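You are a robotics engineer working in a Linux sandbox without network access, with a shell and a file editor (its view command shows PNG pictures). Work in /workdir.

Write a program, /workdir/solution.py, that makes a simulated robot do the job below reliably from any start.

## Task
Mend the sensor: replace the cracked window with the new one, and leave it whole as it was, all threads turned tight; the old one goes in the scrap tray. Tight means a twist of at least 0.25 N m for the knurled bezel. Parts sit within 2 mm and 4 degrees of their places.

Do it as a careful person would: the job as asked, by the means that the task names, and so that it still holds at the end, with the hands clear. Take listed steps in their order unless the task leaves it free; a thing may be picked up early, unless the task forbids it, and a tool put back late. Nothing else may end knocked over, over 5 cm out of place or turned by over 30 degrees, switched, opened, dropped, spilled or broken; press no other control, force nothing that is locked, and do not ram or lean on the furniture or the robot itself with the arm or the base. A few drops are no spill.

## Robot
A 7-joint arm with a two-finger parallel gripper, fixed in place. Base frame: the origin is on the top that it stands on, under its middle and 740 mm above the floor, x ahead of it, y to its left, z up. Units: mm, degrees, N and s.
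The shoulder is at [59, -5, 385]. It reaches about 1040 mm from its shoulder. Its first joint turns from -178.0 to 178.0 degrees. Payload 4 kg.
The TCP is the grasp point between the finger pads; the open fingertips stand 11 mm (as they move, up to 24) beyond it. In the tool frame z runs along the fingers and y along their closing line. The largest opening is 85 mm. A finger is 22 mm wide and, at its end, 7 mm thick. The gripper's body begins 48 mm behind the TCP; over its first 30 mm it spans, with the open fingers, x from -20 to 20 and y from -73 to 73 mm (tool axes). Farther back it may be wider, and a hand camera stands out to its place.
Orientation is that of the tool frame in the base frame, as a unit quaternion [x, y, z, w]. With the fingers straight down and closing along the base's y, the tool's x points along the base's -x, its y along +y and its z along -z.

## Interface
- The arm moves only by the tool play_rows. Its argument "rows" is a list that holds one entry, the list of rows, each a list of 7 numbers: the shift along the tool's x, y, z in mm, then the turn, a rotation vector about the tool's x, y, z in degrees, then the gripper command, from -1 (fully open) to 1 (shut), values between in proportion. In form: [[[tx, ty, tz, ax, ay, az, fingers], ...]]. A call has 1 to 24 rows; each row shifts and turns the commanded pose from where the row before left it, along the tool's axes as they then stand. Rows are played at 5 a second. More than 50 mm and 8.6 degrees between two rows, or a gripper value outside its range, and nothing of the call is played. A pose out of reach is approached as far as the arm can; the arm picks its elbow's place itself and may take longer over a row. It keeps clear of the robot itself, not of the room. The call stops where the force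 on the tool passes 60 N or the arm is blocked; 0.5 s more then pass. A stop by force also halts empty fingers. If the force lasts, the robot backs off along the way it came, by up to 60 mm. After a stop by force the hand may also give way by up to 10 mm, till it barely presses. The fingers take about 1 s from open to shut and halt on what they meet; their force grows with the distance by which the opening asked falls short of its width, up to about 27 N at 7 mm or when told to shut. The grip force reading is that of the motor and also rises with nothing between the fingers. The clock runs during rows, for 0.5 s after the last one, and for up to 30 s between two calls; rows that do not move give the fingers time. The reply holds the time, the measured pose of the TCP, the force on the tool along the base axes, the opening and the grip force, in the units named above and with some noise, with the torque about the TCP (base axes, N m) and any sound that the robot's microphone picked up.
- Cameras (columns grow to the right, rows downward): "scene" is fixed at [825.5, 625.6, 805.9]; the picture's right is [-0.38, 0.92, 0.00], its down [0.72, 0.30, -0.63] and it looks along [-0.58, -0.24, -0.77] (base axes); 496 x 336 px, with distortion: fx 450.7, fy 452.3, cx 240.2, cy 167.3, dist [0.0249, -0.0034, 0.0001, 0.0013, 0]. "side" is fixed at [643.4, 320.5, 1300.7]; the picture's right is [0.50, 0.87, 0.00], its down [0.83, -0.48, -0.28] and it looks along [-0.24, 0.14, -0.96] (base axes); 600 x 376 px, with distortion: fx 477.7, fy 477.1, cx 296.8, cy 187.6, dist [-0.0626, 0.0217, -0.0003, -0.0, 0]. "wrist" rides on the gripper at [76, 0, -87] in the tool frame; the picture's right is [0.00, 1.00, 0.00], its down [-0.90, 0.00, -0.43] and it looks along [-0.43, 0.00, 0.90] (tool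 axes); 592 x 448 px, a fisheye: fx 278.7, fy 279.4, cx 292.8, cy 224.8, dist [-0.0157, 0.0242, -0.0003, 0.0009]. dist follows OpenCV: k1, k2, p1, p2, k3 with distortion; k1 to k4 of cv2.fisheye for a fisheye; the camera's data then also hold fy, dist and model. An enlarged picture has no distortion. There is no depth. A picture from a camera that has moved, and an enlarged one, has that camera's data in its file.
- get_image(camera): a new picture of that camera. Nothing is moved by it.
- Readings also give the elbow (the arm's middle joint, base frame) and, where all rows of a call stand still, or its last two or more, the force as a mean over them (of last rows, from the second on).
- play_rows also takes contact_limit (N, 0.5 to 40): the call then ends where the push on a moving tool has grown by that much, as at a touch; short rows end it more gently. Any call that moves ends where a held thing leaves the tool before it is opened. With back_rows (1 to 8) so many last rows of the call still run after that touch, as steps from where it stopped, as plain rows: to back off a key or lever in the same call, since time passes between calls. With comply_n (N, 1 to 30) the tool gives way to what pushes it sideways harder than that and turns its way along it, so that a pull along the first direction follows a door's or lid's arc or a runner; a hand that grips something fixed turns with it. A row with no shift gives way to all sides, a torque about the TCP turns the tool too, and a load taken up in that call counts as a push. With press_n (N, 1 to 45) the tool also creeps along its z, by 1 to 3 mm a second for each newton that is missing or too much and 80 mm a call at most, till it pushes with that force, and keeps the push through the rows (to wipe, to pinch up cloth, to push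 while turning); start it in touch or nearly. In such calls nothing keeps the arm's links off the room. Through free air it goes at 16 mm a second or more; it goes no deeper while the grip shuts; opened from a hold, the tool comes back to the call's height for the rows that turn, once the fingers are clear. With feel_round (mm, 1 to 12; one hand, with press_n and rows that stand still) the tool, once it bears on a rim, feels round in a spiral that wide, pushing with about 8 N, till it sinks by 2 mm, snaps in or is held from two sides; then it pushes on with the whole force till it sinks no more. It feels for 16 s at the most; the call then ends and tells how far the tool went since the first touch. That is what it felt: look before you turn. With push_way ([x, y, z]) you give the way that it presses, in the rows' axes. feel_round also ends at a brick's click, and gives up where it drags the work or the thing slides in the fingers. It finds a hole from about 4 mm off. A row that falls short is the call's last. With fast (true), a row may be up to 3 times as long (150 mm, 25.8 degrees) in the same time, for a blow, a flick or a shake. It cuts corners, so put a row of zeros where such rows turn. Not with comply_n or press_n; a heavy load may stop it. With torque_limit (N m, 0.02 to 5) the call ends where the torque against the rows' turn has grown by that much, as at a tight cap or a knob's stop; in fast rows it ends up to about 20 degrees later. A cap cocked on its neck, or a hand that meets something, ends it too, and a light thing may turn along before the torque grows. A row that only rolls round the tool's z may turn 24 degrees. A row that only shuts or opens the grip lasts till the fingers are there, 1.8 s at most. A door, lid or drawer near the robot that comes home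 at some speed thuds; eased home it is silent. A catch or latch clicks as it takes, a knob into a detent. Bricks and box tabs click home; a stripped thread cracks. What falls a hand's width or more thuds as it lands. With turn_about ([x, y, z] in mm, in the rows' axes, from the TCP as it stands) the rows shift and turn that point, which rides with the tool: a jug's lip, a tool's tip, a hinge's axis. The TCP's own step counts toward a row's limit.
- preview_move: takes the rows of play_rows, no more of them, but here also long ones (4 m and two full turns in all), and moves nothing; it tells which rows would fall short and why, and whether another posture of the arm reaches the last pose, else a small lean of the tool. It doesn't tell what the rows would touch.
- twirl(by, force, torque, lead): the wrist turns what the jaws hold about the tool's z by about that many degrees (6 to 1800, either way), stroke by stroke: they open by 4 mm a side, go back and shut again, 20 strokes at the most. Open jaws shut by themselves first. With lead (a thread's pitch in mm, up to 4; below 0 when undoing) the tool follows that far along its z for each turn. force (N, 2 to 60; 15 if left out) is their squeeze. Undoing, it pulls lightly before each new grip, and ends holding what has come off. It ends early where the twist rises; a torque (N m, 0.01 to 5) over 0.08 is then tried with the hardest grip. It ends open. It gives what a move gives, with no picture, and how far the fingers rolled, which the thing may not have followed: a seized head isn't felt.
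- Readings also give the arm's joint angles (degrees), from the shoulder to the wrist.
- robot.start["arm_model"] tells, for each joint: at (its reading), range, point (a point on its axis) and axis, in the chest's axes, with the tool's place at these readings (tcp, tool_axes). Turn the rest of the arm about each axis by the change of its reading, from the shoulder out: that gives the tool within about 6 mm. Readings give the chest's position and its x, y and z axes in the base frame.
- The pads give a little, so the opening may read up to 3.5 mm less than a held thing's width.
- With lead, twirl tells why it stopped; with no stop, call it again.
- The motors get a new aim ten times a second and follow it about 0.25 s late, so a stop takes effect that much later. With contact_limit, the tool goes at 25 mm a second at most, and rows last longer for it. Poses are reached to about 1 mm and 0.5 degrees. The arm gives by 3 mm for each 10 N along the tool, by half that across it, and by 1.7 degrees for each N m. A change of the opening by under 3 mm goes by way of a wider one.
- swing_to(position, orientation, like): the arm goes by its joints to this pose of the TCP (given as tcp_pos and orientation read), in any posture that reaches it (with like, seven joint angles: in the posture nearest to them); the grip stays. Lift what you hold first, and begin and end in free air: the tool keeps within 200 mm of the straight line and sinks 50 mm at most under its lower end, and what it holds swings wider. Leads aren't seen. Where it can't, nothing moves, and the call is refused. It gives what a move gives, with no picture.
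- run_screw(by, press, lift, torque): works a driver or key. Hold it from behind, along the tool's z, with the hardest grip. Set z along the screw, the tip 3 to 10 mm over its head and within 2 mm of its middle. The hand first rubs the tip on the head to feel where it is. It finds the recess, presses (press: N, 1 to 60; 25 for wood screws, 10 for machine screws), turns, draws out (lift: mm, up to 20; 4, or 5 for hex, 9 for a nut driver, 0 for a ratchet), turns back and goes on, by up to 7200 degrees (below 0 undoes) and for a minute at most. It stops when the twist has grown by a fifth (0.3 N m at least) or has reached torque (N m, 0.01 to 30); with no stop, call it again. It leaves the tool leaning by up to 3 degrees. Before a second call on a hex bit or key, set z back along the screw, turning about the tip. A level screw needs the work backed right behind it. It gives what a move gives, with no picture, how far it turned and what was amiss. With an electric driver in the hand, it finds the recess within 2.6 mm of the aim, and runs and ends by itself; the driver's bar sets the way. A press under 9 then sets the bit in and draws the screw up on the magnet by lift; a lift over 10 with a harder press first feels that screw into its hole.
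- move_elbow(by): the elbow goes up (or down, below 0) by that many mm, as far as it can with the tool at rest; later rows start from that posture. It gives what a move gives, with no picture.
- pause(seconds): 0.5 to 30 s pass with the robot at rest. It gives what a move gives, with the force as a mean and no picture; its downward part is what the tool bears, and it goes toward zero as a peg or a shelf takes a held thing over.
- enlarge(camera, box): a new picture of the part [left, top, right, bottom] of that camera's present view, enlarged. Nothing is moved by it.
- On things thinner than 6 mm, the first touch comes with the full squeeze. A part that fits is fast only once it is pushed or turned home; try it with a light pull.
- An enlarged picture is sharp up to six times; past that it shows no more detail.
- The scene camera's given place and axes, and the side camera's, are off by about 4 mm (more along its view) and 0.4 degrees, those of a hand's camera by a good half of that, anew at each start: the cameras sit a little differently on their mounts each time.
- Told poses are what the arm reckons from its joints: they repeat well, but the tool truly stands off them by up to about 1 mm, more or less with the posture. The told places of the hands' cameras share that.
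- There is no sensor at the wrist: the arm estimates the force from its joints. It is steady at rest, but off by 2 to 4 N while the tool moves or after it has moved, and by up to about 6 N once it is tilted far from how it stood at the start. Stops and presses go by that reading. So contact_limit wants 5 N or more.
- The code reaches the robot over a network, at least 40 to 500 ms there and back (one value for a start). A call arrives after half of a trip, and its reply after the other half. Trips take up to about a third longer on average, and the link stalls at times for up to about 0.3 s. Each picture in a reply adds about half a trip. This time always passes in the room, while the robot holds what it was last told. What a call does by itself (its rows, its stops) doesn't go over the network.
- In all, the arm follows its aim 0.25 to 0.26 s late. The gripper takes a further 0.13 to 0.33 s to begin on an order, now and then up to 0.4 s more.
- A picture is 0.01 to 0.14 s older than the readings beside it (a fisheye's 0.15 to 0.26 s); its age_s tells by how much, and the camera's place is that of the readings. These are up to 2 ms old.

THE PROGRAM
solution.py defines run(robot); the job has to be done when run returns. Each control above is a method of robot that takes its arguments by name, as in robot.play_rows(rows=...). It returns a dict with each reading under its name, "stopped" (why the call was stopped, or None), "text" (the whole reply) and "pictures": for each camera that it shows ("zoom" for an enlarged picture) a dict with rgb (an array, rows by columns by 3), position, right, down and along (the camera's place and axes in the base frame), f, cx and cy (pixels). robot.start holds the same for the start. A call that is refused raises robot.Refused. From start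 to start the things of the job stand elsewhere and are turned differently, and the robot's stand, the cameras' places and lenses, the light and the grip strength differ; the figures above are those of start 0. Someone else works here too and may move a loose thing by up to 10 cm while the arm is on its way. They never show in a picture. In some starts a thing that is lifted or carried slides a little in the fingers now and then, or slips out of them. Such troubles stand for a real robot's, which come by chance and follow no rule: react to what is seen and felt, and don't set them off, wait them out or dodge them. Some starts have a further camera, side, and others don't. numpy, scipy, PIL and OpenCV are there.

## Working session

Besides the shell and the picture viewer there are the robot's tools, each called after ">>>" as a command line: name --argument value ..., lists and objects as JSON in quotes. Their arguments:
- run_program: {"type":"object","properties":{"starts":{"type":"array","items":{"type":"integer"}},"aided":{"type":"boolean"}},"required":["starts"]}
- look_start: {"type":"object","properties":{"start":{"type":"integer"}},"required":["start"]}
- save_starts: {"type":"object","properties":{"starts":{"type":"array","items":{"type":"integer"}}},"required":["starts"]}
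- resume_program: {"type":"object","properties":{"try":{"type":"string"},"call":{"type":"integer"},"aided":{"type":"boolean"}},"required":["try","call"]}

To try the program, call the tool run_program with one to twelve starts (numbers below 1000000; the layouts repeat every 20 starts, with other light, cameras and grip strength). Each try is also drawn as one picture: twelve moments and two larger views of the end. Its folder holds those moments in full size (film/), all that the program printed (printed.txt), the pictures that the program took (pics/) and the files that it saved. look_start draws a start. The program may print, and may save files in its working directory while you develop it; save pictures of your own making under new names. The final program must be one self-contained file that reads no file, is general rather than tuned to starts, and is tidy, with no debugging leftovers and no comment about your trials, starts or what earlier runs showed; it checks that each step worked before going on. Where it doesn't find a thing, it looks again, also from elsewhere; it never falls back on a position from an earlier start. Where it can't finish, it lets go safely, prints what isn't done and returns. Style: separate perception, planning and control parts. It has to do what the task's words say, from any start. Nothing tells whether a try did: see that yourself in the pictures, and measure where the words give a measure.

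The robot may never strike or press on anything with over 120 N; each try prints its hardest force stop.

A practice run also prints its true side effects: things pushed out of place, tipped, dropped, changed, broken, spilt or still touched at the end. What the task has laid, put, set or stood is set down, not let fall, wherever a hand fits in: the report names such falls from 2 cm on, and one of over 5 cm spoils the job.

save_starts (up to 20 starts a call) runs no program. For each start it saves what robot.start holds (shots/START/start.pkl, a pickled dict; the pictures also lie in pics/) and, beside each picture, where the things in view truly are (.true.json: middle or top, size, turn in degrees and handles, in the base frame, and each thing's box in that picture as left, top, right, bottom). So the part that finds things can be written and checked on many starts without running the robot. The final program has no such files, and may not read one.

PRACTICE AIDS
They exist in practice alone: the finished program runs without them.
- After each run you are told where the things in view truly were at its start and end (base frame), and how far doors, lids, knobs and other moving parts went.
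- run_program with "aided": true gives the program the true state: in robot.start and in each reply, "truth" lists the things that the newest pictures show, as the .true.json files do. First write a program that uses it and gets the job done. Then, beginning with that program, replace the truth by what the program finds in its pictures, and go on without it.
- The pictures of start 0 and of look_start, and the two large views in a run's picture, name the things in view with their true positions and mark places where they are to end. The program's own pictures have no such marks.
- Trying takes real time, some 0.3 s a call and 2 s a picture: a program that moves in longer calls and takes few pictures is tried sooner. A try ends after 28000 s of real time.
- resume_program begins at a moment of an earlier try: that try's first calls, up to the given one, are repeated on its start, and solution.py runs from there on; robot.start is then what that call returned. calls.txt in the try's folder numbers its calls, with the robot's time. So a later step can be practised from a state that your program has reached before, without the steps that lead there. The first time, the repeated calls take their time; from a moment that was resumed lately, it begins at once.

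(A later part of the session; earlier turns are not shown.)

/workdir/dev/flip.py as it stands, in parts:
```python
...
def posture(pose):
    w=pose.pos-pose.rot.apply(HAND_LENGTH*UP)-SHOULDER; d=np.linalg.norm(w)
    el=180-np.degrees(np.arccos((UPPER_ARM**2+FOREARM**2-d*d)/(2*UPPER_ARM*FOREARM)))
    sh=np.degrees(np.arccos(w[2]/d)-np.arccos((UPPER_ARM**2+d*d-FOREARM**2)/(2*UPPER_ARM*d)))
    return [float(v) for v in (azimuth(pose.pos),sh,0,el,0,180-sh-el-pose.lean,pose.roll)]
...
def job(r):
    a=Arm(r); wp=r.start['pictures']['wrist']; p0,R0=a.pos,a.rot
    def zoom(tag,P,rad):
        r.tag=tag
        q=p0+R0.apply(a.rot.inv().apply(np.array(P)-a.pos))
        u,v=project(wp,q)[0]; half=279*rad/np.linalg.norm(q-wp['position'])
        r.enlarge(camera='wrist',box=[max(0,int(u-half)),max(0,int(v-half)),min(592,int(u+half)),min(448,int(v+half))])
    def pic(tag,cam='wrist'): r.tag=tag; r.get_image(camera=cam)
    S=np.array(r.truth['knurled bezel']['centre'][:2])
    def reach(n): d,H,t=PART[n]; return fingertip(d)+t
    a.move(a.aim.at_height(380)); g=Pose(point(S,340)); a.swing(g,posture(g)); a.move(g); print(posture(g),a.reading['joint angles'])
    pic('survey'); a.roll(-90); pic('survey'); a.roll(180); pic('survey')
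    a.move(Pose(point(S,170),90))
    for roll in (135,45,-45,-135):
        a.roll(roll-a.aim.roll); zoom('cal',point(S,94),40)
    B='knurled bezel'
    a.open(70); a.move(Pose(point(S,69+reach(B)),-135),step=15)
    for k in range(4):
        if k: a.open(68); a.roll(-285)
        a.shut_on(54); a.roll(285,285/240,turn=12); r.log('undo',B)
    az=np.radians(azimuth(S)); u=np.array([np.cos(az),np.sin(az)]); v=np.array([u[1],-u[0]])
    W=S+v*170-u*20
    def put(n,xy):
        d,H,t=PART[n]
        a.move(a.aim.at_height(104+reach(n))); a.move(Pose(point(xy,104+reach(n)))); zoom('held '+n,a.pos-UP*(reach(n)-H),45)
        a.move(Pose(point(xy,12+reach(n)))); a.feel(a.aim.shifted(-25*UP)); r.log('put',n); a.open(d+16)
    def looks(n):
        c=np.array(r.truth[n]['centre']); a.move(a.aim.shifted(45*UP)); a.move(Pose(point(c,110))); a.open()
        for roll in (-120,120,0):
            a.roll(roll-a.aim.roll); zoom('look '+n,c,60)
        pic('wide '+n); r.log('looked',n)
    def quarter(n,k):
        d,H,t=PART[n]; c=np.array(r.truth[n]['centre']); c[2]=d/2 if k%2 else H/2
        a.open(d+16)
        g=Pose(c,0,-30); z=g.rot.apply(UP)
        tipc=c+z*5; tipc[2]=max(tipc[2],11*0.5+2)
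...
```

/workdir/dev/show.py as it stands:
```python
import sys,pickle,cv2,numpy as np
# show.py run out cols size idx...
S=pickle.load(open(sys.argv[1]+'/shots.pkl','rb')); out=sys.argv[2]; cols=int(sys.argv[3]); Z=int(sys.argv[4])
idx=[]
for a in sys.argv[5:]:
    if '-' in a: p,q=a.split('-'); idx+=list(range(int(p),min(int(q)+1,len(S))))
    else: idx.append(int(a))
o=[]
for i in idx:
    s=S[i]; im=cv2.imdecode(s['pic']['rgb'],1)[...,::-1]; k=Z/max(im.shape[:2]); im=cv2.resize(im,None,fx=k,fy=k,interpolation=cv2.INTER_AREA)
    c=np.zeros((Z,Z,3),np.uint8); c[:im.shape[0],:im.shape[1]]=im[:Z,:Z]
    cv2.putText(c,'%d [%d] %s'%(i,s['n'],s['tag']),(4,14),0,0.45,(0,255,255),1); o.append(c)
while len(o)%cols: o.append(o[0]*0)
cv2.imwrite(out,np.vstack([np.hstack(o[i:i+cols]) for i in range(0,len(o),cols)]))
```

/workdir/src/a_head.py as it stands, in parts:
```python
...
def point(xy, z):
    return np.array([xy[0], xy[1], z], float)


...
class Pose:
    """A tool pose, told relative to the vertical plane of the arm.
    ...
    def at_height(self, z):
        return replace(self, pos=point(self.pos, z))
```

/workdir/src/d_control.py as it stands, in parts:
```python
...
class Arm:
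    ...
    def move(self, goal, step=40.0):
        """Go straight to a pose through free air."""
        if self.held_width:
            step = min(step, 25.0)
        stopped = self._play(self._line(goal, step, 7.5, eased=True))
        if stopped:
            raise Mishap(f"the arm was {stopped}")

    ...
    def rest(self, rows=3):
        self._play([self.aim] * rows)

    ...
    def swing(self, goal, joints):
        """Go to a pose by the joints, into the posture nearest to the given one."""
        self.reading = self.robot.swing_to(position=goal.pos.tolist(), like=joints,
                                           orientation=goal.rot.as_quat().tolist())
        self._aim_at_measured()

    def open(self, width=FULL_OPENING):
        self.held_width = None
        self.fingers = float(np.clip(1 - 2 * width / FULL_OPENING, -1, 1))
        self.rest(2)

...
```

View /workdir/dev/t.png

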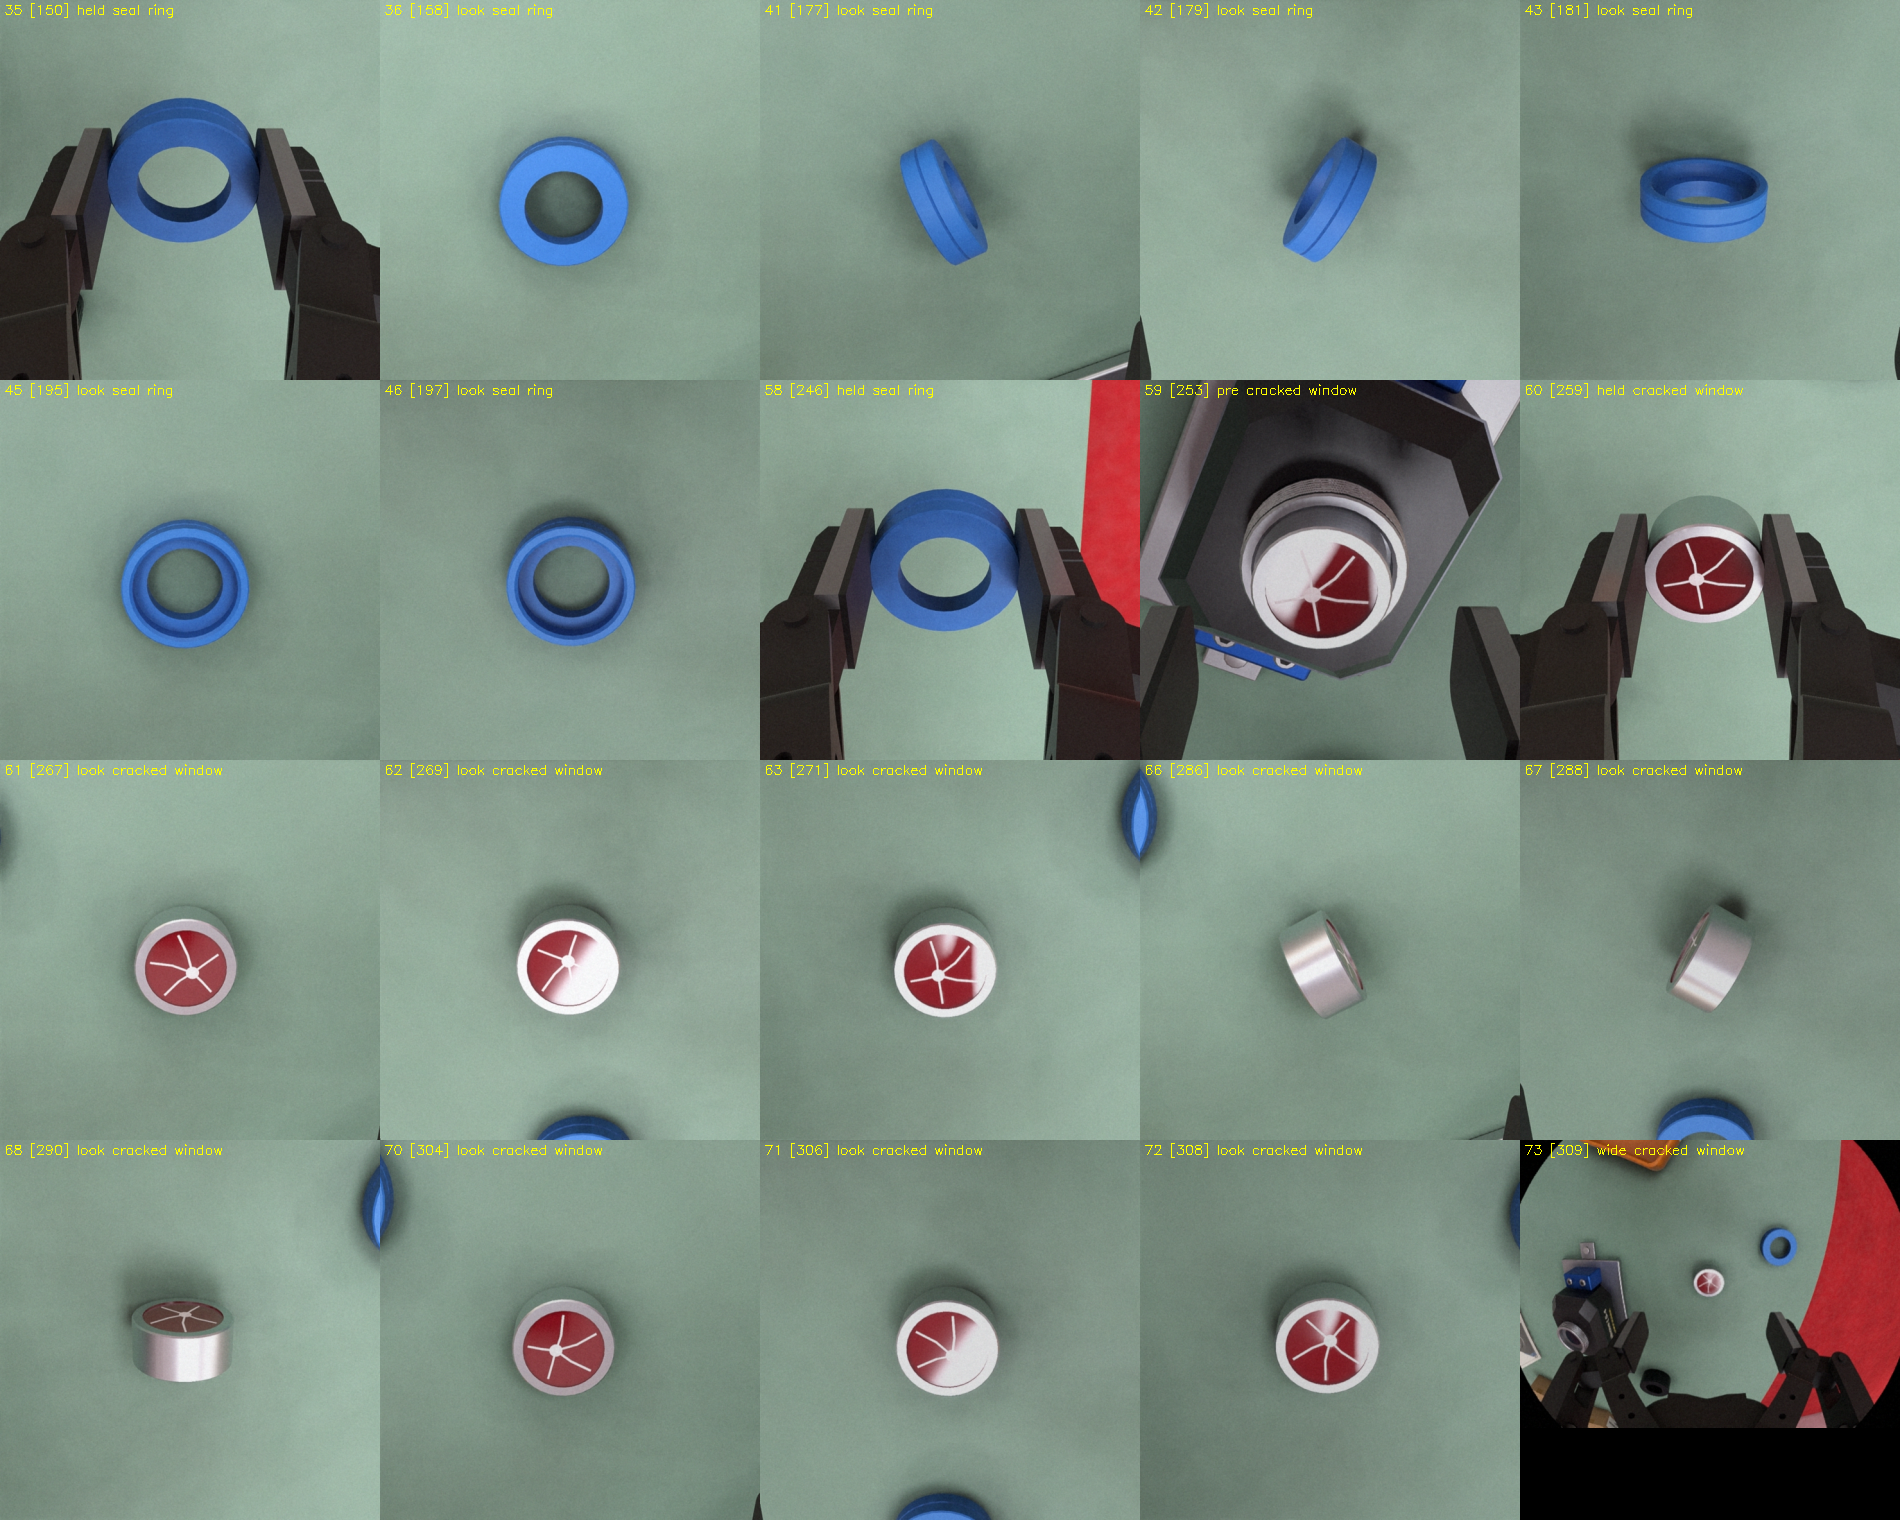

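```bash
cd /workdir && python3 -c "
import pickle,json,numpy as np
s=pickle.load(open('shots/0/start.pkl','rb'))
for c,p in s['pictures'].items(): print(c,{k:v for k,v in p.items() if k!='rgb'})
print([ (j.get('range')) for j in s['arm_model']['joints']] if 'joints' in s['arm_model'] else s['arm_model'].keys())
for i in range(20):
    T={}
    for c in ('scene','side','wrist'):
        import glob
        for f in glob.glob('shots/%d/pics/*%s*.true.json'%(i,c)):
            d=json.load(open(f))
            for t in (d if isinstance(d,list) else d['things']): T[t['name']]=t
    if i==0: print(T)
    print(i,[(n[:7],[int(v) for v in t.get('centre',t.get('top'))[:2]],t.get('yaw')) for n,t in T.items() if any(k in n for k in ('bezel','new','tray','leaf'))])
"; cat dev/summ2.py | head -20
```

```text
scene {'position': array([825.5, 625.6, 805.9]), 'right': array([-0.3827,  0.9239,  0.    ]), 'down': array([ 0.7156,  0.2964, -0.6325]), 'along': array([-0.5843, -0.242 , -0.7746]), 'f': 450.7, 'cx': 240.2, 'cy': 167.3, 'fy': 452.3, 'dist': array([ 0.0249, -0.0034,  0.0001,  0.0013,  0.    ]), 'model': 'radial', 'age_s': 0.049}
wrist {'position': array([345.8, 133.1, 436.6]), 'right': array([-7.0e-04,  1.0e+00,  1.2e-03]), 'down': array([9.026e-01, 1.000e-04, 4.304e-01]), 'along': array([ 0.4304,  0.0013, -0.9026]), 'f': 278.7, 'cx': 292.8, 'cy': 224.8, 'fy': 279.4, 'dist': array([-0.0157,  0.0242, -0.0003,  0.0009]), 'model': 'fisheye', 'age_s': 0.197}
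side {'position': array([ 643.4,  320.5, 1300.7]), 'right': array([0.4957, 0.8685, 0.    ]), 'down': array([ 0.8343, -0.4761, -0.2779]), 'along': array([-0.2414,  0.1377, -0.9606]), 'f': 477.7, 'cx': 296.8, 'cy': 187.6, 'fy': 477.1, 'dist': array([-0.0626,  0.0217, -0.0003, -0.    ,  0.    ]), 'model': 'radial', 'age_s': 0.026}
dict_keys(['at', 'range', 'point', 'axis', 'slides', 'tcp', 'tool_axes'])
{'new window': {'name': 'new window', 'centre': [274.0, 655.0, 8.0], 'size': [34.0, 34.0, 16.0], 'yaw': -69.0, 'tilt': 0, 'foot_top_z': [0.0, 16.0], 'box': [541, 87, 562, 112]}, 'seal ring': {'name': 'seal ring', 'centre': [254.0, 453.0, 88.0], 'size': [42.0, 42.0, 12.0], 'yaw': 45.0, 'tilt': 0, 'foot_top_z': [82.0, 94.0], 'box': [505, 51, 526, 78]}, 'knurled bezel': {'name': 'knurled bezel', 'centre': [254.0, 453.0, 83.0], 'size': [54.0, 54.0, 29.0], 'yaw': 45.0, 'tilt': 0, 'foot_top_z': [69.0, 98.0], 'box': [483, 35, 536, 92]}, 'cracked window': {'name': 'cracked window', 'centre': [254.0, 453.0, 80.0], 'size': [34.0, 34.0, 16.0], 'yaw': 45.0, 'tilt': 0, 'foot_top_z': [72.0, 88.0], 'box': [506, 54, 521, 75]}, 'scrap tray inside': {'name': 'scrap tray inside', 'top': [413.0, 495.0, 4.0], 'size': [128.0, 98.0], 'yaw': 37.0}}
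0 [('new win', [274, 655], -69.0), ('knurled', [254, 453], 45.0), ('scrap t', [413, 495], 37.0)]
1 [('new win', [446, 279], -138.0), ('knurled', [550, 190], 0.0), ('scrap t', [763, 105], -24.0), ('scrap t', [763, 105], -24.0)]
2 [('new win', [353, 199], 13.0), ('knurled', [500, 140], 0.0), ('scrap t', [743, 155], 4.0), ('scrap t', [743, 155], 4.0), ('service', [499, 378], 12.0)]
3 [('new win', [172, 760], 39.0), ('knurled', [190, 550], -90.0), ('scrap t', [92, 347], -125.0), ('bezel c', [520, 180], -87.0), ('service', [406, 617], -96.0)]
4 [('new win', [377, 324], -91.0), ('knurled', [550, 190], 0.0), ('scrap t', [771, 234], 39.0), ('service', [568, 506], -4.0), ('scrap t', [771, 234], 39.0)]
5 [('new win', [127, 829], -119.0), ('knurled', [190, 550], -90.0), ('scrap t', [121, 303], -89.0), ('service', [497, 537], -73.0), ('bezel c', [520, 180], -87.0), ('scrap t', [121, 303], -89.0)]
6 [('new win', [322, 237], 5.0), ('knurled', [500, 190], 0.0), ('scrap t', [760, 109], -26.0)]
7 [('new win', [260, 246], -12.0), ('knurled', [450, 190], 0.0), ('scrap t', [712, 175], 19.0), ('service', [408, 439], -12.0)]
8 [('new win', [194, 304], -25.0), ('knurled', [450, 190], 0.0), ('scrap t', [713, 128], 4.0), ('scrap t', [713, 128], 4.0)]
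9 [('new win', [454, 196], 72.0), ('knurled', [550, 90], 0.0), ('scrap t', [751, 88], -24.0), ('service', [524, 359], 8.0), ('scrap t', [751, 88], -24.0)]
10 [('new win', [538, 171], -169.0), ('knurled', [550, 90], 0.0), ('scrap t', [833, 52], 4.0), ('scrap t', [833, 52], 4.0)]
11 [('new win', [400, 181], -38.0), ('knurled', [550, 140], 0.0), ('scrap t', [788, 65], -19.0), ('scrap t', [788, 65], -19.0), ('service', [605, 383], 16.0)]
12 [('new win', [578, 265], 90.0), ('knurled', [550, 190], 0.0), ('scrap t', [719, 180], -6.0)]
13 [('new win', [543, -53], 115.0), ('knurled', [500, 90], 0.0), ('scrap t', [784, 115], 9.0), ('service', [509, 395], 10.0)]
14 [('new win', [270, 238], 79.0), ('knurled', [450, 190], 0.0), ('scrap t', [713, 106], -26.0)]
15 [('new win', [450, 244], 112.0), ('knurled', [550, 190], 0.0), ('scrap t', [747, 195], -19.0), ('scrap t', [747, 195], -19.0)]
16 [('new win', [355, 274], -174.0), ('knurled', [550, 190], 0.0), ('scrap t', [804, 136], -22.0), ('service', [580, 522], 13.0), ('scrap t', [804, 136], -22.0)]
17 [('new win', [107, 795], -133.0), ('knurled', [190, 550], -90.0), ('scrap t', [179, 254], -113.0), ('service', [533, 508], -76.0), ('scrap t', [179, 254], -113.0), ('bezel c', [520, 180], -87.0)]
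18 [('new win', [379, 21], 126.0), ('knurled', [500, 90], 0.0), ('scrap t', [786, 120], -16.0)]
19 [('new win', [435, 201], -70.0), ('knurled', [500, 90], 0.0), ('scrap t', [680, 8], -1.0), ('service', [521, 398], 17.0)]
import json,pickle,glob,sys
import numpy as np
from scipy.spatial.transform import Rotation as Rot
np.set_printoptions(precision=2,suppress=True)
for s in list(range(0,4))+list(range(20,40)):
    d=pickle.load(open(f'shots/{s}/start.pkl','rb'))
    th={}
    for f in glob.glob(f'shots/{s}/pics/*.true.json'):
        for t in json.load(open(f))['things']: th[t['name']]=t.get('centre',t.get('top'))[:2]
    R=Rot.from_quat(d['orientation']); w=d['pictures']['wrist']
    print(s,len(d['pictures']),R.inv().apply(w['position']-d['tcp_pos']),R.inv().apply(w['along']),w['f'],d['pictures']['scene']['f'],th.get('knurled bezel'),th.get('new window'),th.get('scrap tray inside'),d['arm_model']['point'][0],d['chest position'][2])
```

```bash
cd /workdir && python3 - <<'EOF'
import pickle
s=pickle.load(open('shots/0/start.pkl','rb')); print(s['arm_model']['range'])
f=open('dev/flip.py').read()
head=f[:f.index("    S=np.array(r.truth")]
body='''    S=np.array(r.truth['knurled bezel']['centre'][:2])
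    def fixed(cam,tag,P,rad):
        p=r.start['pictures'].get(cam)
        if p is None: return
        r.tag=tag+' '+cam; d=np.array(P)-p['position']; z=d@p['along']; u=p['cx']+p['f']*(d@p['right'])/z; v=p['cy']+p['f']*(d@p['down'])/z; half=p['f']*rad/z
        H,W=p['rgb'].shape[:2]
        if 0<u<W and 0<v<H: r.enlarge(camera=cam,box=[max(0,int(u-half)),max(0,int(v-half)),min(W,int(u+half)),min(H,int(v+half))])
    fixed('scene','head',point(S,90),70)
    a.move(a.aim.at_height(380)); g=Pose(point(S,340)); a.swing(g,posture(g)); a.move(g)
    pic('survey','scene')
    if 'side' in r.start['pictures']: pic('survey','side')
    N=np.array(r.truth['new window']['centre'])
    fixed('scene','window',N,60)
    pic('survey'); zoom('head wrist',point(S,90),70)
    a.roll(-90); a.rest(1); pic('survey'); a.roll(180); a.rest(1); pic('survey'); zoom('window wrist',N,60)
    a.move(Pose(point(S,170),90)); a.rest(1); zoom('cal',point(S,90),42); a.roll(-180); a.rest(1); zoom('cal',point(S,90),42)
    a.move(Pose(point(S,104),-135),step=15)
    for roll in (-135,-45,45,135):
        a.roll(roll-a.aim.roll); a.rest(1); zoom('cal',point(S,90),42)
'''
open('dev/collect.py','w').write(head+body)
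EOF
cat src/a_head.py src/d_control.py dev/rec.py dev/collect.py > solution.py && python3 -c "import ast;ast.parse(open('/workdir/solution.py').read())"; df -h /workdir | tail -1
```

```text
[[-175.0, 175.0], [-126.0, 126.0], [-175.0, 175.0], [2.0, 145.0], [-175.0, 175.0], [-117.0, 117.0], [-175.0, 175.0]]
/dev/vda        252G  1.8G   80G   3% /
```

>>> run_program --starts '[20,21,22,23,24,25,26,27,28,29]' --aided true

```text
start 20: the program ran to its end; ended at 45 s after 35 calls; force stops 0; side effects: none; picture: runs/015_start20/film.png
truly, at the start (base frame, mm): new window middle [274.0, 655.0, 8.0], turned -69.0 degrees; seal ring middle [254.0, 453.0, 88.0], turned 45.0 degrees; knurled bezel middle [254.0, 453.0, 83.0], turned 45.0 degrees; cracked window middle [254.0, 453.0, 80.0], turned 45.0 degrees; scrap tray inside top [413.0, 495.0, 4.0], turned 37.0 degrees; scrap tray middle [413.0, 495.0, 14.0], turned 37.0 degrees
truly, at the end (base frame, mm): new window middle [274.0, 655.0, 8.0], turned -69.0 degrees; seal ring middle [254.0, 453.0, 88.0], turned 45.0 degrees; knurled bezel middle [254.0, 453.0, 83.0], turned 45.0 degrees; cracked window middle [254.0, 453.0, 80.0], turned 45.0 degrees; scrap tray inside top [413.0, 495.0, 4.0], turned 37.0 degrees; scrap tray middle [413.0, 495.0, 14.0], turned 37.0 degrees; service leaflet middle [84.0, 702.0, 133.0], turned 46.0 degrees

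start 21: the program ran to its end; ended at 39 s after 35 calls; force stops 0; side effects: none; picture: runs/015_start21/film.png
truly, at the start (base frame, mm): new window middle [446.0, 279.0, 8.0], turned -138.0 degrees; seal ring middle [550.0, 190.0, 88.0], turned 0.0 degrees; knurled bezel middle [550.0, 190.0, 83.0], turned 0.0 degrees; cracked window middle [550.0, 190.0, 80.0], turned 0.0 degrees; scrap tray inside top [763.0, 105.0, 4.0], turned -24.0 degrees
truly, at the end (base frame, mm): new window middle [446.0, 279.0, 8.0], turned -138.0 degrees; seal ring middle [550.0, 190.0, 88.0], turned 0.0 degrees; knurled bezel middle [550.0, 190.0, 83.0], turned 0.0 degrees; cracked window middle [550.0, 190.0, 80.0], turned 0.0 degrees; scrap tray inside top [763.0, 105.0, 4.0], turned -24.0 degrees; scrap tray middle [763.0, 105.0, 14.0], turned -24.0 degrees; service leaflet middle [522.0, 495.0, 133.0], turned -18.0 degrees

start 22: the program ran to its end; ended at 37 s after 35 calls; force stops 0; side effects: none; picture: runs/015_start22/film.png
truly, at the start (base frame, mm): new window middle [353.0, 199.0, 8.0], turned 13.0 degrees; seal ring middle [500.0, 140.0, 88.0], turned 0.0 degrees; knurled bezel middle [500.0, 140.0, 83.0], turned 0.0 degrees; cracked window middle [500.0, 140.0, 80.0], turned 0.0 degrees; scrap tray inside top [743.0, 155.0, 4.0], turned 4.0 degrees; service leaflet middle [499.0, 378.0, 133.0], turned 12.0 degrees
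truly, at the end (base frame, mm): new window middle [353.0, 199.0, 8.0], turned 13.0 degrees; seal ring middle [500.0, 140.0, 88.0], turned 0.0 degrees; knurled bezel middle [500.0, 140.0, 83.0], turned 0.0 degrees; cracked window middle [500.0, 140.0, 80.0], turned 0.0 degrees; scrap tray inside top [743.0, 155.0, 4.0], turned 4.0 degrees; service leaflet middle [499.0, 378.0, 133.0], turned 12.0 degrees; scrap tray middle [743.0, 155.0, 14.0], turned 4.0 degrees

start 23: the program ran to its end; ended at 41 s after 35 calls; force stops 0; side effects: none; picture: runs/015_start23/film.png
truly, at the start (base frame, mm): new window middle [172.0, 760.0, 8.0], turned 39.0 degrees; seal ring middle [190.0, 550.0, 88.0], turned -90.0 degrees; knurled bezel middle [190.0, 550.0, 83.0], turned -90.0 degrees; cracked window middle [190.0, 550.0, 80.0], turned -90.0 degrees; scrap tray inside top [92.0, 347.0, 4.0], turned -125.0 degrees; scrap tray middle [92.0, 347.0, 14.0], turned -125.0 degrees; service leaflet middle [406.0, 617.0, 133.0], turned -96.0 degrees
truly, at the end (base frame, mm): new window middle [172.0, 760.0, 8.0], turned 39.0 degrees; seal ring middle [190.0, 550.0, 88.0], turned -90.0 degrees; knurled bezel middle [190.0, 550.0, 83.0], turned -90.0 degrees; cracked window middle [190.0, 550.0, 80.0], turned -90.0 degrees; scrap tray inside top [92.0, 347.0, 4.0], turned -125.0 degrees; service leaflet middle [406.0, 617.0, 133.0], turned -96.0 degrees; scrap tray middle [92.0, 347.0, 14.0], turned -125.0 degrees

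start 24: the program ran to its end; ended at 53 s after 35 calls; force stops 0; side effects: none; picture: runs/015_start24/film.png
truly, at the start (base frame, mm): new window middle [377.0, 324.0, 8.0], turned -91.0 degrees; seal ring middle [550.0, 190.0, 88.0], turned 0.0 degrees; knurled bezel middle [550.0, 190.0, 83.0], turned 0.0 degrees; cracked window middle [550.0, 190.0, 80.0], turned 0.0 degrees; scrap tray inside top [771.0, 234.0, 4.0], turned 39.0 degrees; service leaflet middle [568.0, 506.0, 133.0], turned -4.0 degrees
truly, at the end (base frame, mm): new window middle [377.0, 324.0, 8.0], turned -91.0 degrees; seal ring middle [550.0, 190.0, 88.0], turned 0.0 degrees; knurled bezel middle [550.0, 190.0, 83.0], turned 0.0 degrees; cracked window middle [550.0, 190.0, 80.0], turned 0.0 degrees; scrap tray inside top [771.0, 234.0, 4.0], turned 39.0 degrees; scrap tray middle [771.0, 234.0, 14.0], turned 39.0 degrees; service leaflet middle [568.0, 506.0, 133.0], turned -4.0 degrees

start 25: the program ran to its end; ended at 54 s after 35 calls; force stops 0; side effects: none; picture: runs/015_start25/film.png
truly, at the start (base frame, mm): new window middle [127.0, 829.0, 8.0], turned -119.0 degrees; seal ring middle [190.0, 550.0, 88.0], turned -90.0 degrees; knurled bezel middle [190.0, 550.0, 83.0], turned -90.0 degrees; cracked window middle [190.0, 550.0, 80.0], turned -90.0 degrees; scrap tray inside top [121.0, 303.0, 4.0], turned -89.0 degrees; scrap tray middle [121.0, 303.0, 14.0], turned -89.0 degrees; service leaflet middle [497.0, 537.0, 133.0], turned -73.0 degrees
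truly, at the end (base frame, mm): new window middle [127.0, 829.0, 8.0], turned -119.0 degrees; seal ring middle [190.0, 550.0, 88.0], turned -90.0 degrees; knurled bezel middle [190.0, 550.0, 83.0], turned -90.0 degrees; cracked window middle [190.0, 550.0, 80.0], turned -90.0 degrees; scrap tray inside top [121.0, 303.0, 4.0], turned -89.0 degrees; scrap tray middle [121.0, 303.0, 14.0], turned -89.0 degrees; service leaflet middle [497.0, 537.0, 133.0], turned -73.0 degrees

start 26: the program ran to its end; ended at 37 s after 35 calls; force stops 0; side effects: none; picture: runs/015_start26/film.png
truly, at the start (base frame, mm): new window middle [322.0, 237.0, 8.0], turned 5.0 degrees; seal ring middle [500.0, 190.0, 88.0], turned 0.0 degrees; knurled bezel middle [500.0, 190.0, 83.0], turned 0.0 degrees; cracked window middle [500.0, 190.0, 80.0], turned 0.0 degrees; scrap tray inside top [760.0, 109.0, 4.0], turned -26.0 degrees; scrap tray middle [760.0, 109.0, 14.0], turned -26.0 degrees
truly, at the end (base frame, mm): new window middle [322.0, 237.0, 8.0], turned 5.0 degrees; seal ring middle [500.0, 190.0, 88.0], turned 0.0 degrees; knurled bezel middle [500.0, 190.0, 83.0], turned 0.0 degrees; cracked window middle [500.0, 190.0, 80.0], turned 0.0 degrees; scrap tray inside top [760.0, 109.0, 4.0], turned -26.0 degrees; scrap tray middle [760.0, 109.0, 14.0], turned -26.0 degrees; service leaflet middle [525.0, 523.0, 133.0], turned -5.0 degrees

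start 27: the program ran to its end; ended at 44 s after 35 calls; force stops 0; side effects: none; picture: runs/015_start27/film.png
truly, at the start (base frame, mm): new window middle [260.0, 246.0, 8.0], turned -12.0 degrees; seal ring middle [450.0, 190.0, 88.0], turned 0.0 degrees; knurled bezel middle [450.0, 190.0, 83.0], turned 0.0 degrees; cracked window middle [450.0, 190.0, 80.0], turned 0.0 degrees; scrap tray inside top [712.0, 175.0, 4.0], turned 19.0 degrees
truly, at the end (base frame, mm): new window middle [260.0, 246.0, 8.0], turned -12.0 degrees; seal ring middle [450.0, 190.0, 88.0], turned 0.0 degrees; knurled bezel middle [450.0, 190.0, 83.0], turned 0.0 degrees; cracked window middle [450.0, 190.0, 80.0], turned 0.0 degrees; scrap tray inside top [712.0, 175.0, 4.0], turned 19.0 degrees; service leaflet middle [408.0, 439.0, 133.0], turned -12.0 degrees; scrap tray middle [712.0, 175.0, 14.0], turned 19.0 degrees

start 28: the program ran to its end; ended at 51 s after 35 calls; force stops 0; side effects: none; picture: runs/015_start28/film.png
truly, at the start (base frame, mm): new window middle [194.0, 304.0, 8.0], turned -25.0 degrees; seal ring middle [450.0, 190.0, 88.0], turned 0.0 degrees; knurled bezel middle [450.0, 190.0, 83.0], turned 0.0 degrees; cracked window middle [450.0, 190.0, 80.0], turned 0.0 degrees; scrap tray inside top [713.0, 128.0, 4.0], turned 4.0 degrees; seal carton middle [70.0, 510.0, 30.0], turned -4.0 degrees; service leaflet middle [475.0, 527.0, 133.0], turned 9.0 degrees; window carton middle [-20.0, 340.0, 30.0], turned 7.0 degrees
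truly, at the end (base frame, mm): new window middle [194.0, 304.0, 8.0], turned -25.0 degrees; seal ring middle [450.0, 190.0, 88.0], turned 0.0 degrees; knurled bezel middle [450.0, 190.0, 83.0], turned 0.0 degrees; cracked window middle [450.0, 190.0, 80.0], turned 0.0 degrees; scrap tray inside top [713.0, 128.0, 4.0], turned 4.0 degrees; scrap tray middle [713.0, 128.0, 14.0], turned 4.0 degrees; service leaflet middle [475.0, 527.0, 133.0], turned 9.0 degrees

start 29: the program ran to its end; ended at 46 s after 35 calls; force stops 0; side effects: none; picture: runs/015_start29/film.png
truly, at the start (base frame, mm): new window middle [454.0, 196.0, 8.0], turned 72.0 degrees; seal ring middle [550.0, 90.0, 88.0], turned 0.0 degrees; knurled bezel middle [550.0, 90.0, 83.0], turned 0.0 degrees; cracked window middle [550.0, 90.0, 80.0], turned 0.0 degrees; scrap tray inside top [751.0, 87.0, 4.0], turned -24.0 degrees; service leaflet middle [524.0, 357.0, 133.0], turned 8.0 degrees; seal carton middle [170.0, 410.0, 30.0], turned -4.0 degrees; window carton middle [80.0, 240.0, 30.0], turned 7.0 degrees
truly, at the end (base frame, mm): new window middle [454.0, 196.0, 8.0], turned 72.0 degrees; seal ring middle [550.0, 90.0, 88.0], turned 0.0 degrees; knurled bezel middle [550.0, 90.0, 83.0], turned 0.0 degrees; cracked window middle [550.0, 90.0, 80.0], turned 0.0 degrees; scrap tray inside top [751.0, 87.0, 4.0], turned -24.0 degrees; scrap tray middle [751.0, 87.0, 14.0], turned -24.0 degrees; service leaflet middle [524.0, 357.0, 133.0], turned 8.0 degrees
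```

>>> run_program --starts '[30,31,32,33,34,35,36,37,38,39]' --aided true

```text
start 30: the program ran to its end; ended at 43 s after 35 calls; force stops 0; side effects: none; picture: runs/016_start30/film.png
truly, at the start (base frame, mm): new window middle [538.0, 171.0, 8.0], turned -169.0 degrees; seal ring middle [550.0, 90.0, 88.0], turned 0.0 degrees; knurled bezel middle [550.0, 90.0, 83.0], turned 0.0 degrees; cracked window middle [550.0, 90.0, 80.0], turned 0.0 degrees; scrap tray inside top [833.0, 52.0, 4.0], turned 4.0 degrees; service leaflet middle [550.0, 417.0, 133.0], turned -14.0 degrees; seal carton middle [170.0, 410.0, 30.0], turned -4.0 degrees; window carton middle [80.0, 240.0, 30.0], turned 7.0 degrees
truly, at the end (base frame, mm): new window middle [538.0, 171.0, 8.0], turned -169.0 degrees; seal ring middle [550.0, 90.0, 88.0], turned 0.0 degrees; knurled bezel middle [550.0, 90.0, 83.0], turned 0.0 degrees; cracked window middle [550.0, 90.0, 80.0], turned 0.0 degrees; scrap tray inside top [833.0, 52.0, 4.0], turned 4.0 degrees; scrap tray middle [833.0, 52.0, 14.0], turned 4.0 degrees; service leaflet middle [550.0, 417.0, 133.0], turned -14.0 degrees

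start 31: the program ran to its end; ended at 39 s after 35 calls; force stops 0; side effects: none; picture: runs/016_start31/film.png
truly, at the start (base frame, mm): new window middle [400.0, 181.0, 8.0], turned -38.0 degrees; seal ring middle [550.0, 140.0, 88.0], turned 0.0 degrees; knurled bezel middle [550.0, 140.0, 83.0], turned 0.0 degrees; cracked window middle [550.0, 140.0, 80.0], turned 0.0 degrees; scrap tray inside top [788.0, 65.0, 4.0], turned -19.0 degrees; scrap tray middle [788.0, 65.0, 14.0], turned -19.0 degrees; service leaflet middle [605.0, 383.0, 133.0], turned 16.0 degrees
truly, at the end (base frame, mm): new window middle [400.0, 181.0, 8.0], turned -38.0 degrees; seal ring middle [550.0, 140.0, 88.0], turned 0.0 degrees; knurled bezel middle [550.0, 140.0, 83.0], turned 0.0 degrees; cracked window middle [550.0, 140.0, 80.0], turned 0.0 degrees; scrap tray inside top [788.0, 65.0, 4.0], turned -19.0 degrees; service leaflet middle [605.0, 383.0, 133.0], turned 16.0 degrees; scrap tray middle [788.0, 65.0, 14.0], turned -19.0 degrees

start 32: the program ran to its end; ended at 42 s after 35 calls; force stops 0; side effects: none; picture: runs/016_start32/film.png
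truly, at the start (base frame, mm): new window middle [578.0, 265.0, 8.0], turned 90.0 degrees; seal ring middle [550.0, 190.0, 88.0], turned 0.0 degrees; knurled bezel middle [550.0, 190.0, 83.0], turned 0.0 degrees; cracked window middle [550.0, 190.0, 80.0], turned 0.0 degrees; scrap tray inside top [719.0, 180.0, 4.0], turned -6.0 degrees
truly, at the end (base frame, mm): new window middle [578.0, 265.0, 8.0], turned 90.0 degrees; seal ring middle [550.0, 190.0, 88.0], turned 0.0 degrees; knurled bezel middle [550.0, 190.0, 83.0], turned 0.0 degrees; cracked window middle [550.0, 190.0, 80.0], turned 0.0 degrees; scrap tray inside top [719.0, 180.0, 4.0], turned -6.0 degrees; scrap tray middle [719.0, 180.0, 14.0], turned -6.0 degrees; service leaflet middle [625.0, 432.0, 133.0], turned -2.0 degrees

start 33: the program ran to its end; ended at 44 s after 35 calls; force stops 0; side effects: none; picture: runs/016_start33/film.png
truly, at the start (base frame, mm): new window middle [543.0, -53.0, 8.0], turned 115.0 degrees; seal ring middle [500.0, 90.0, 88.0], turned 0.0 degrees; knurled bezel middle [500.0, 90.0, 83.0], turned 0.0 degrees; cracked window middle [500.0, 90.0, 80.0], turned 0.0 degrees; scrap tray inside top [784.0, 115.0, 4.0], turned 9.0 degrees; scrap tray middle [784.0, 115.0, 14.0], turned 9.0 degrees
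truly, at the end (base frame, mm): new window middle [543.0, -53.0, 8.0], turned 115.0 degrees; seal ring middle [500.0, 90.0, 88.0], turned 0.0 degrees; knurled bezel middle [500.0, 90.0, 83.0], turned 0.0 degrees; cracked window middle [500.0, 90.0, 80.0], turned 0.0 degrees; scrap tray inside top [784.0, 115.0, 4.0], turned 9.0 degrees; service leaflet middle [509.0, 395.0, 133.0], turned 10.0 degrees; scrap tray middle [784.0, 115.0, 14.0], turned 9.0 degrees

start 34: the program ran to its end; ended at 39 s after 35 calls; force stops 0; side effects: none; picture: runs/016_start34/film.png
truly, at the start (base frame, mm): new window middle [270.0, 238.0, 8.0], turned 79.0 degrees; seal ring middle [450.0, 190.0, 88.0], turned 0.0 degrees; knurled bezel middle [450.0, 190.0, 83.0], turned 0.0 degrees; cracked window middle [450.0, 190.0, 80.0], turned 0.0 degrees; scrap tray inside top [713.0, 106.0, 4.0], turned -26.0 degrees; service leaflet middle [398.0, 463.0, 133.0], turned -14.0 degrees; seal carton middle [70.0, 510.0, 30.0], turned -4.0 degrees; window carton middle [-20.0, 340.0, 30.0], turned 7.0 degrees
truly, at the end (base frame, mm): new window middle [270.0, 238.0, 8.0], turned 79.0 degrees; seal ring middle [450.0, 190.0, 88.0], turned 0.0 degrees; knurled bezel middle [450.0, 190.0, 83.0], turned 0.0 degrees; cracked window middle [450.0, 190.0, 80.0], turned 0.0 degrees; scrap tray inside top [713.0, 106.0, 4.0], turned -26.0 degrees; service leaflet middle [398.0, 463.0, 133.0], turned -14.0 degrees; scrap tray middle [713.0, 106.0, 14.0], turned -26.0 degrees

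start 35: the program ran to its end; ended at 48 s after 35 calls; force stops 0; side effects: none; picture: runs/016_start35/film.png
truly, at the start (base frame, mm): new window middle [450.0, 244.0, 8.0], turned 112.0 degrees; seal ring middle [550.0, 190.0, 88.0], turned 0.0 degrees; knurled bezel middle [550.0, 190.0, 83.0], turned 0.0 degrees; cracked window middle [550.0, 190.0, 80.0], turned 0.0 degrees; scrap tray inside top [747.0, 195.0, 4.0], turned -19.0 degrees; service leaflet middle [504.0, 451.0, 133.0], turned -13.0 degrees; seal carton middle [170.0, 510.0, 30.0], turned -4.0 degrees; window carton middle [80.0, 340.0, 30.0], turned 7.0 degrees
truly, at the end (base frame, mm): new window middle [450.0, 244.0, 8.0], turned 112.0 degrees; seal ring middle [550.0, 190.0, 88.0], turned 0.0 degrees; knurled bezel middle [550.0, 190.0, 83.0], turned 0.0 degrees; cracked window middle [550.0, 190.0, 80.0], turned 0.0 degrees; scrap tray inside top [747.0, 195.0, 4.0], turned -19.0 degrees; scrap tray middle [747.0, 195.0, 14.0], turned -19.0 degrees; service leaflet middle [504.0, 451.0, 133.0], turned -13.0 degrees

start 36: the program ran to its end; ended at 42 s after 35 calls; force stops 0; side effects: none; picture: runs/016_start36/film.png
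truly, at the start (base frame, mm): new window middle [355.0, 274.0, 8.0], turned -174.0 degrees; seal ring middle [550.0, 190.0, 88.0], turned 0.0 degrees; knurled bezel middle [550.0, 190.0, 83.0], turned 0.0 degrees; cracked window middle [550.0, 190.0, 80.0], turned 0.0 degrees; scrap tray inside top [804.0, 136.0, 4.0], turned -22.0 degrees; scrap tray middle [804.0, 136.0, 14.0], turned -22.0 degrees
truly, at the end (base frame, mm): new window middle [355.0, 274.0, 8.0], turned -174.0 degrees; seal ring middle [550.0, 190.0, 88.0], turned 0.0 degrees; knurled bezel middle [550.0, 190.0, 83.0], turned 0.0 degrees; cracked window middle [550.0, 190.0, 80.0], turned 0.0 degrees; scrap tray inside top [804.0, 136.0, 4.0], turned -22.0 degrees; scrap tray middle [804.0, 136.0, 14.0], turned -22.0 degrees; service leaflet middle [580.0, 522.0, 133.0], turned 13.0 degrees

start 37: the program ran to its end; ended at 38 s after 35 calls; force stops 0; side effects: none; picture: runs/016_start37/film.png
truly, at the start (base frame, mm): new window middle [107.0, 795.0, 8.0], turned -133.0 degrees; seal ring middle [190.0, 550.0, 88.0], turned -90.0 degrees; knurled bezel middle [190.0, 550.0, 83.0], turned -90.0 degrees; cracked window middle [190.0, 550.0, 80.0], turned -90.0 degrees; scrap tray inside top [179.0, 254.0, 4.0], turned -113.0 degrees; service leaflet middle [533.0, 508.0, 133.0], turned -76.0 degrees; bezel carton middle [520.0, 180.0, 30.0], turned -87.0 degrees; wipe carton middle [350.0, 80.0, 30.0], turned -98.0 degrees
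truly, at the end (base frame, mm): new window middle [107.0, 795.0, 8.0], turned -133.0 degrees; seal ring middle [190.0, 550.0, 88.0], turned -90.0 degrees; knurled bezel middle [190.0, 550.0, 83.0], turned -90.0 degrees; cracked window middle [190.0, 550.0, 80.0], turned -90.0 degrees; scrap tray inside top [179.0, 254.0, 4.0], turned -113.0 degrees; scrap tray middle [179.0, 254.0, 14.0], turned -113.0 degrees; service leaflet middle [533.0, 508.0, 133.0], turned -76.0 degrees

start 38: the program ran to its end; ended at 46 s after 35 calls; force stops 0; side effects: none; picture: runs/016_start38/film.png
truly, at the start (base frame, mm): new window middle [379.0, 21.0, 8.0], turned 126.0 degrees; seal ring middle [500.0, 90.0, 88.0], turned 0.0 degrees; knurled bezel middle [500.0, 90.0, 83.0], turned 0.0 degrees; cracked window middle [500.0, 90.0, 80.0], turned 0.0 degrees; scrap tray inside top [786.0, 120.0, 4.0], turned -16.0 degrees; service leaflet middle [548.0, 415.0, 133.0], turned 13.0 degrees
truly, at the end (base frame, mm): new window middle [379.0, 21.0, 8.0], turned 126.0 degrees; seal ring middle [500.0, 90.0, 88.0], turned 0.0 degrees; knurled bezel middle [500.0, 90.0, 83.0], turned 0.0 degrees; cracked window middle [500.0, 90.0, 80.0], turned 0.0 degrees; scrap tray inside top [786.0, 120.0, 4.0], turned -16.0 degrees; scrap tray middle [786.0, 120.0, 14.0], turned -16.0 degrees; service leaflet middle [548.0, 415.0, 133.0], turned 13.0 degrees

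start 39: the program ran to its end; ended at 40 s after 35 calls; force stops 0; side effects: none; picture: runs/016_start39/film.png
truly, at the start (base frame, mm): new window middle [435.0, 201.0, 8.0], turned -70.0 degrees; seal ring middle [500.0, 90.0, 88.0], turned 0.0 degrees; knurled bezel middle [500.0, 90.0, 83.0], turned 0.0 degrees; cracked window middle [500.0, 90.0, 80.0], turned 0.0 degrees; scrap tray inside top [680.0, 8.0, 4.0], turned -1.0 degrees; scrap tray middle [680.0, 8.0, 14.0], turned -1.0 degrees
truly, at the end (base frame, mm): new window middle [435.0, 201.0, 8.0], turned -70.0 degrees; seal ring middle [500.0, 90.0, 88.0], turned 0.0 degrees; knurled bezel middle [500.0, 90.0, 83.0], turned 0.0 degrees; cracked window middle [500.0, 90.0, 80.0], turned 0.0 degrees; scrap tray inside top [680.0, 8.0, 4.0], turned -1.0 degrees; scrap tray middle [680.0, 8.0, 14.0], turned -1.0 degrees; service leaflet middle [521.0, 398.0, 133.0], turned 17.0 degrees
```

```bash
cd /workdir && python3 dev/show.py runs/015_start23 dev/t.png 6 320 0-17
```

```text
(no output)
```

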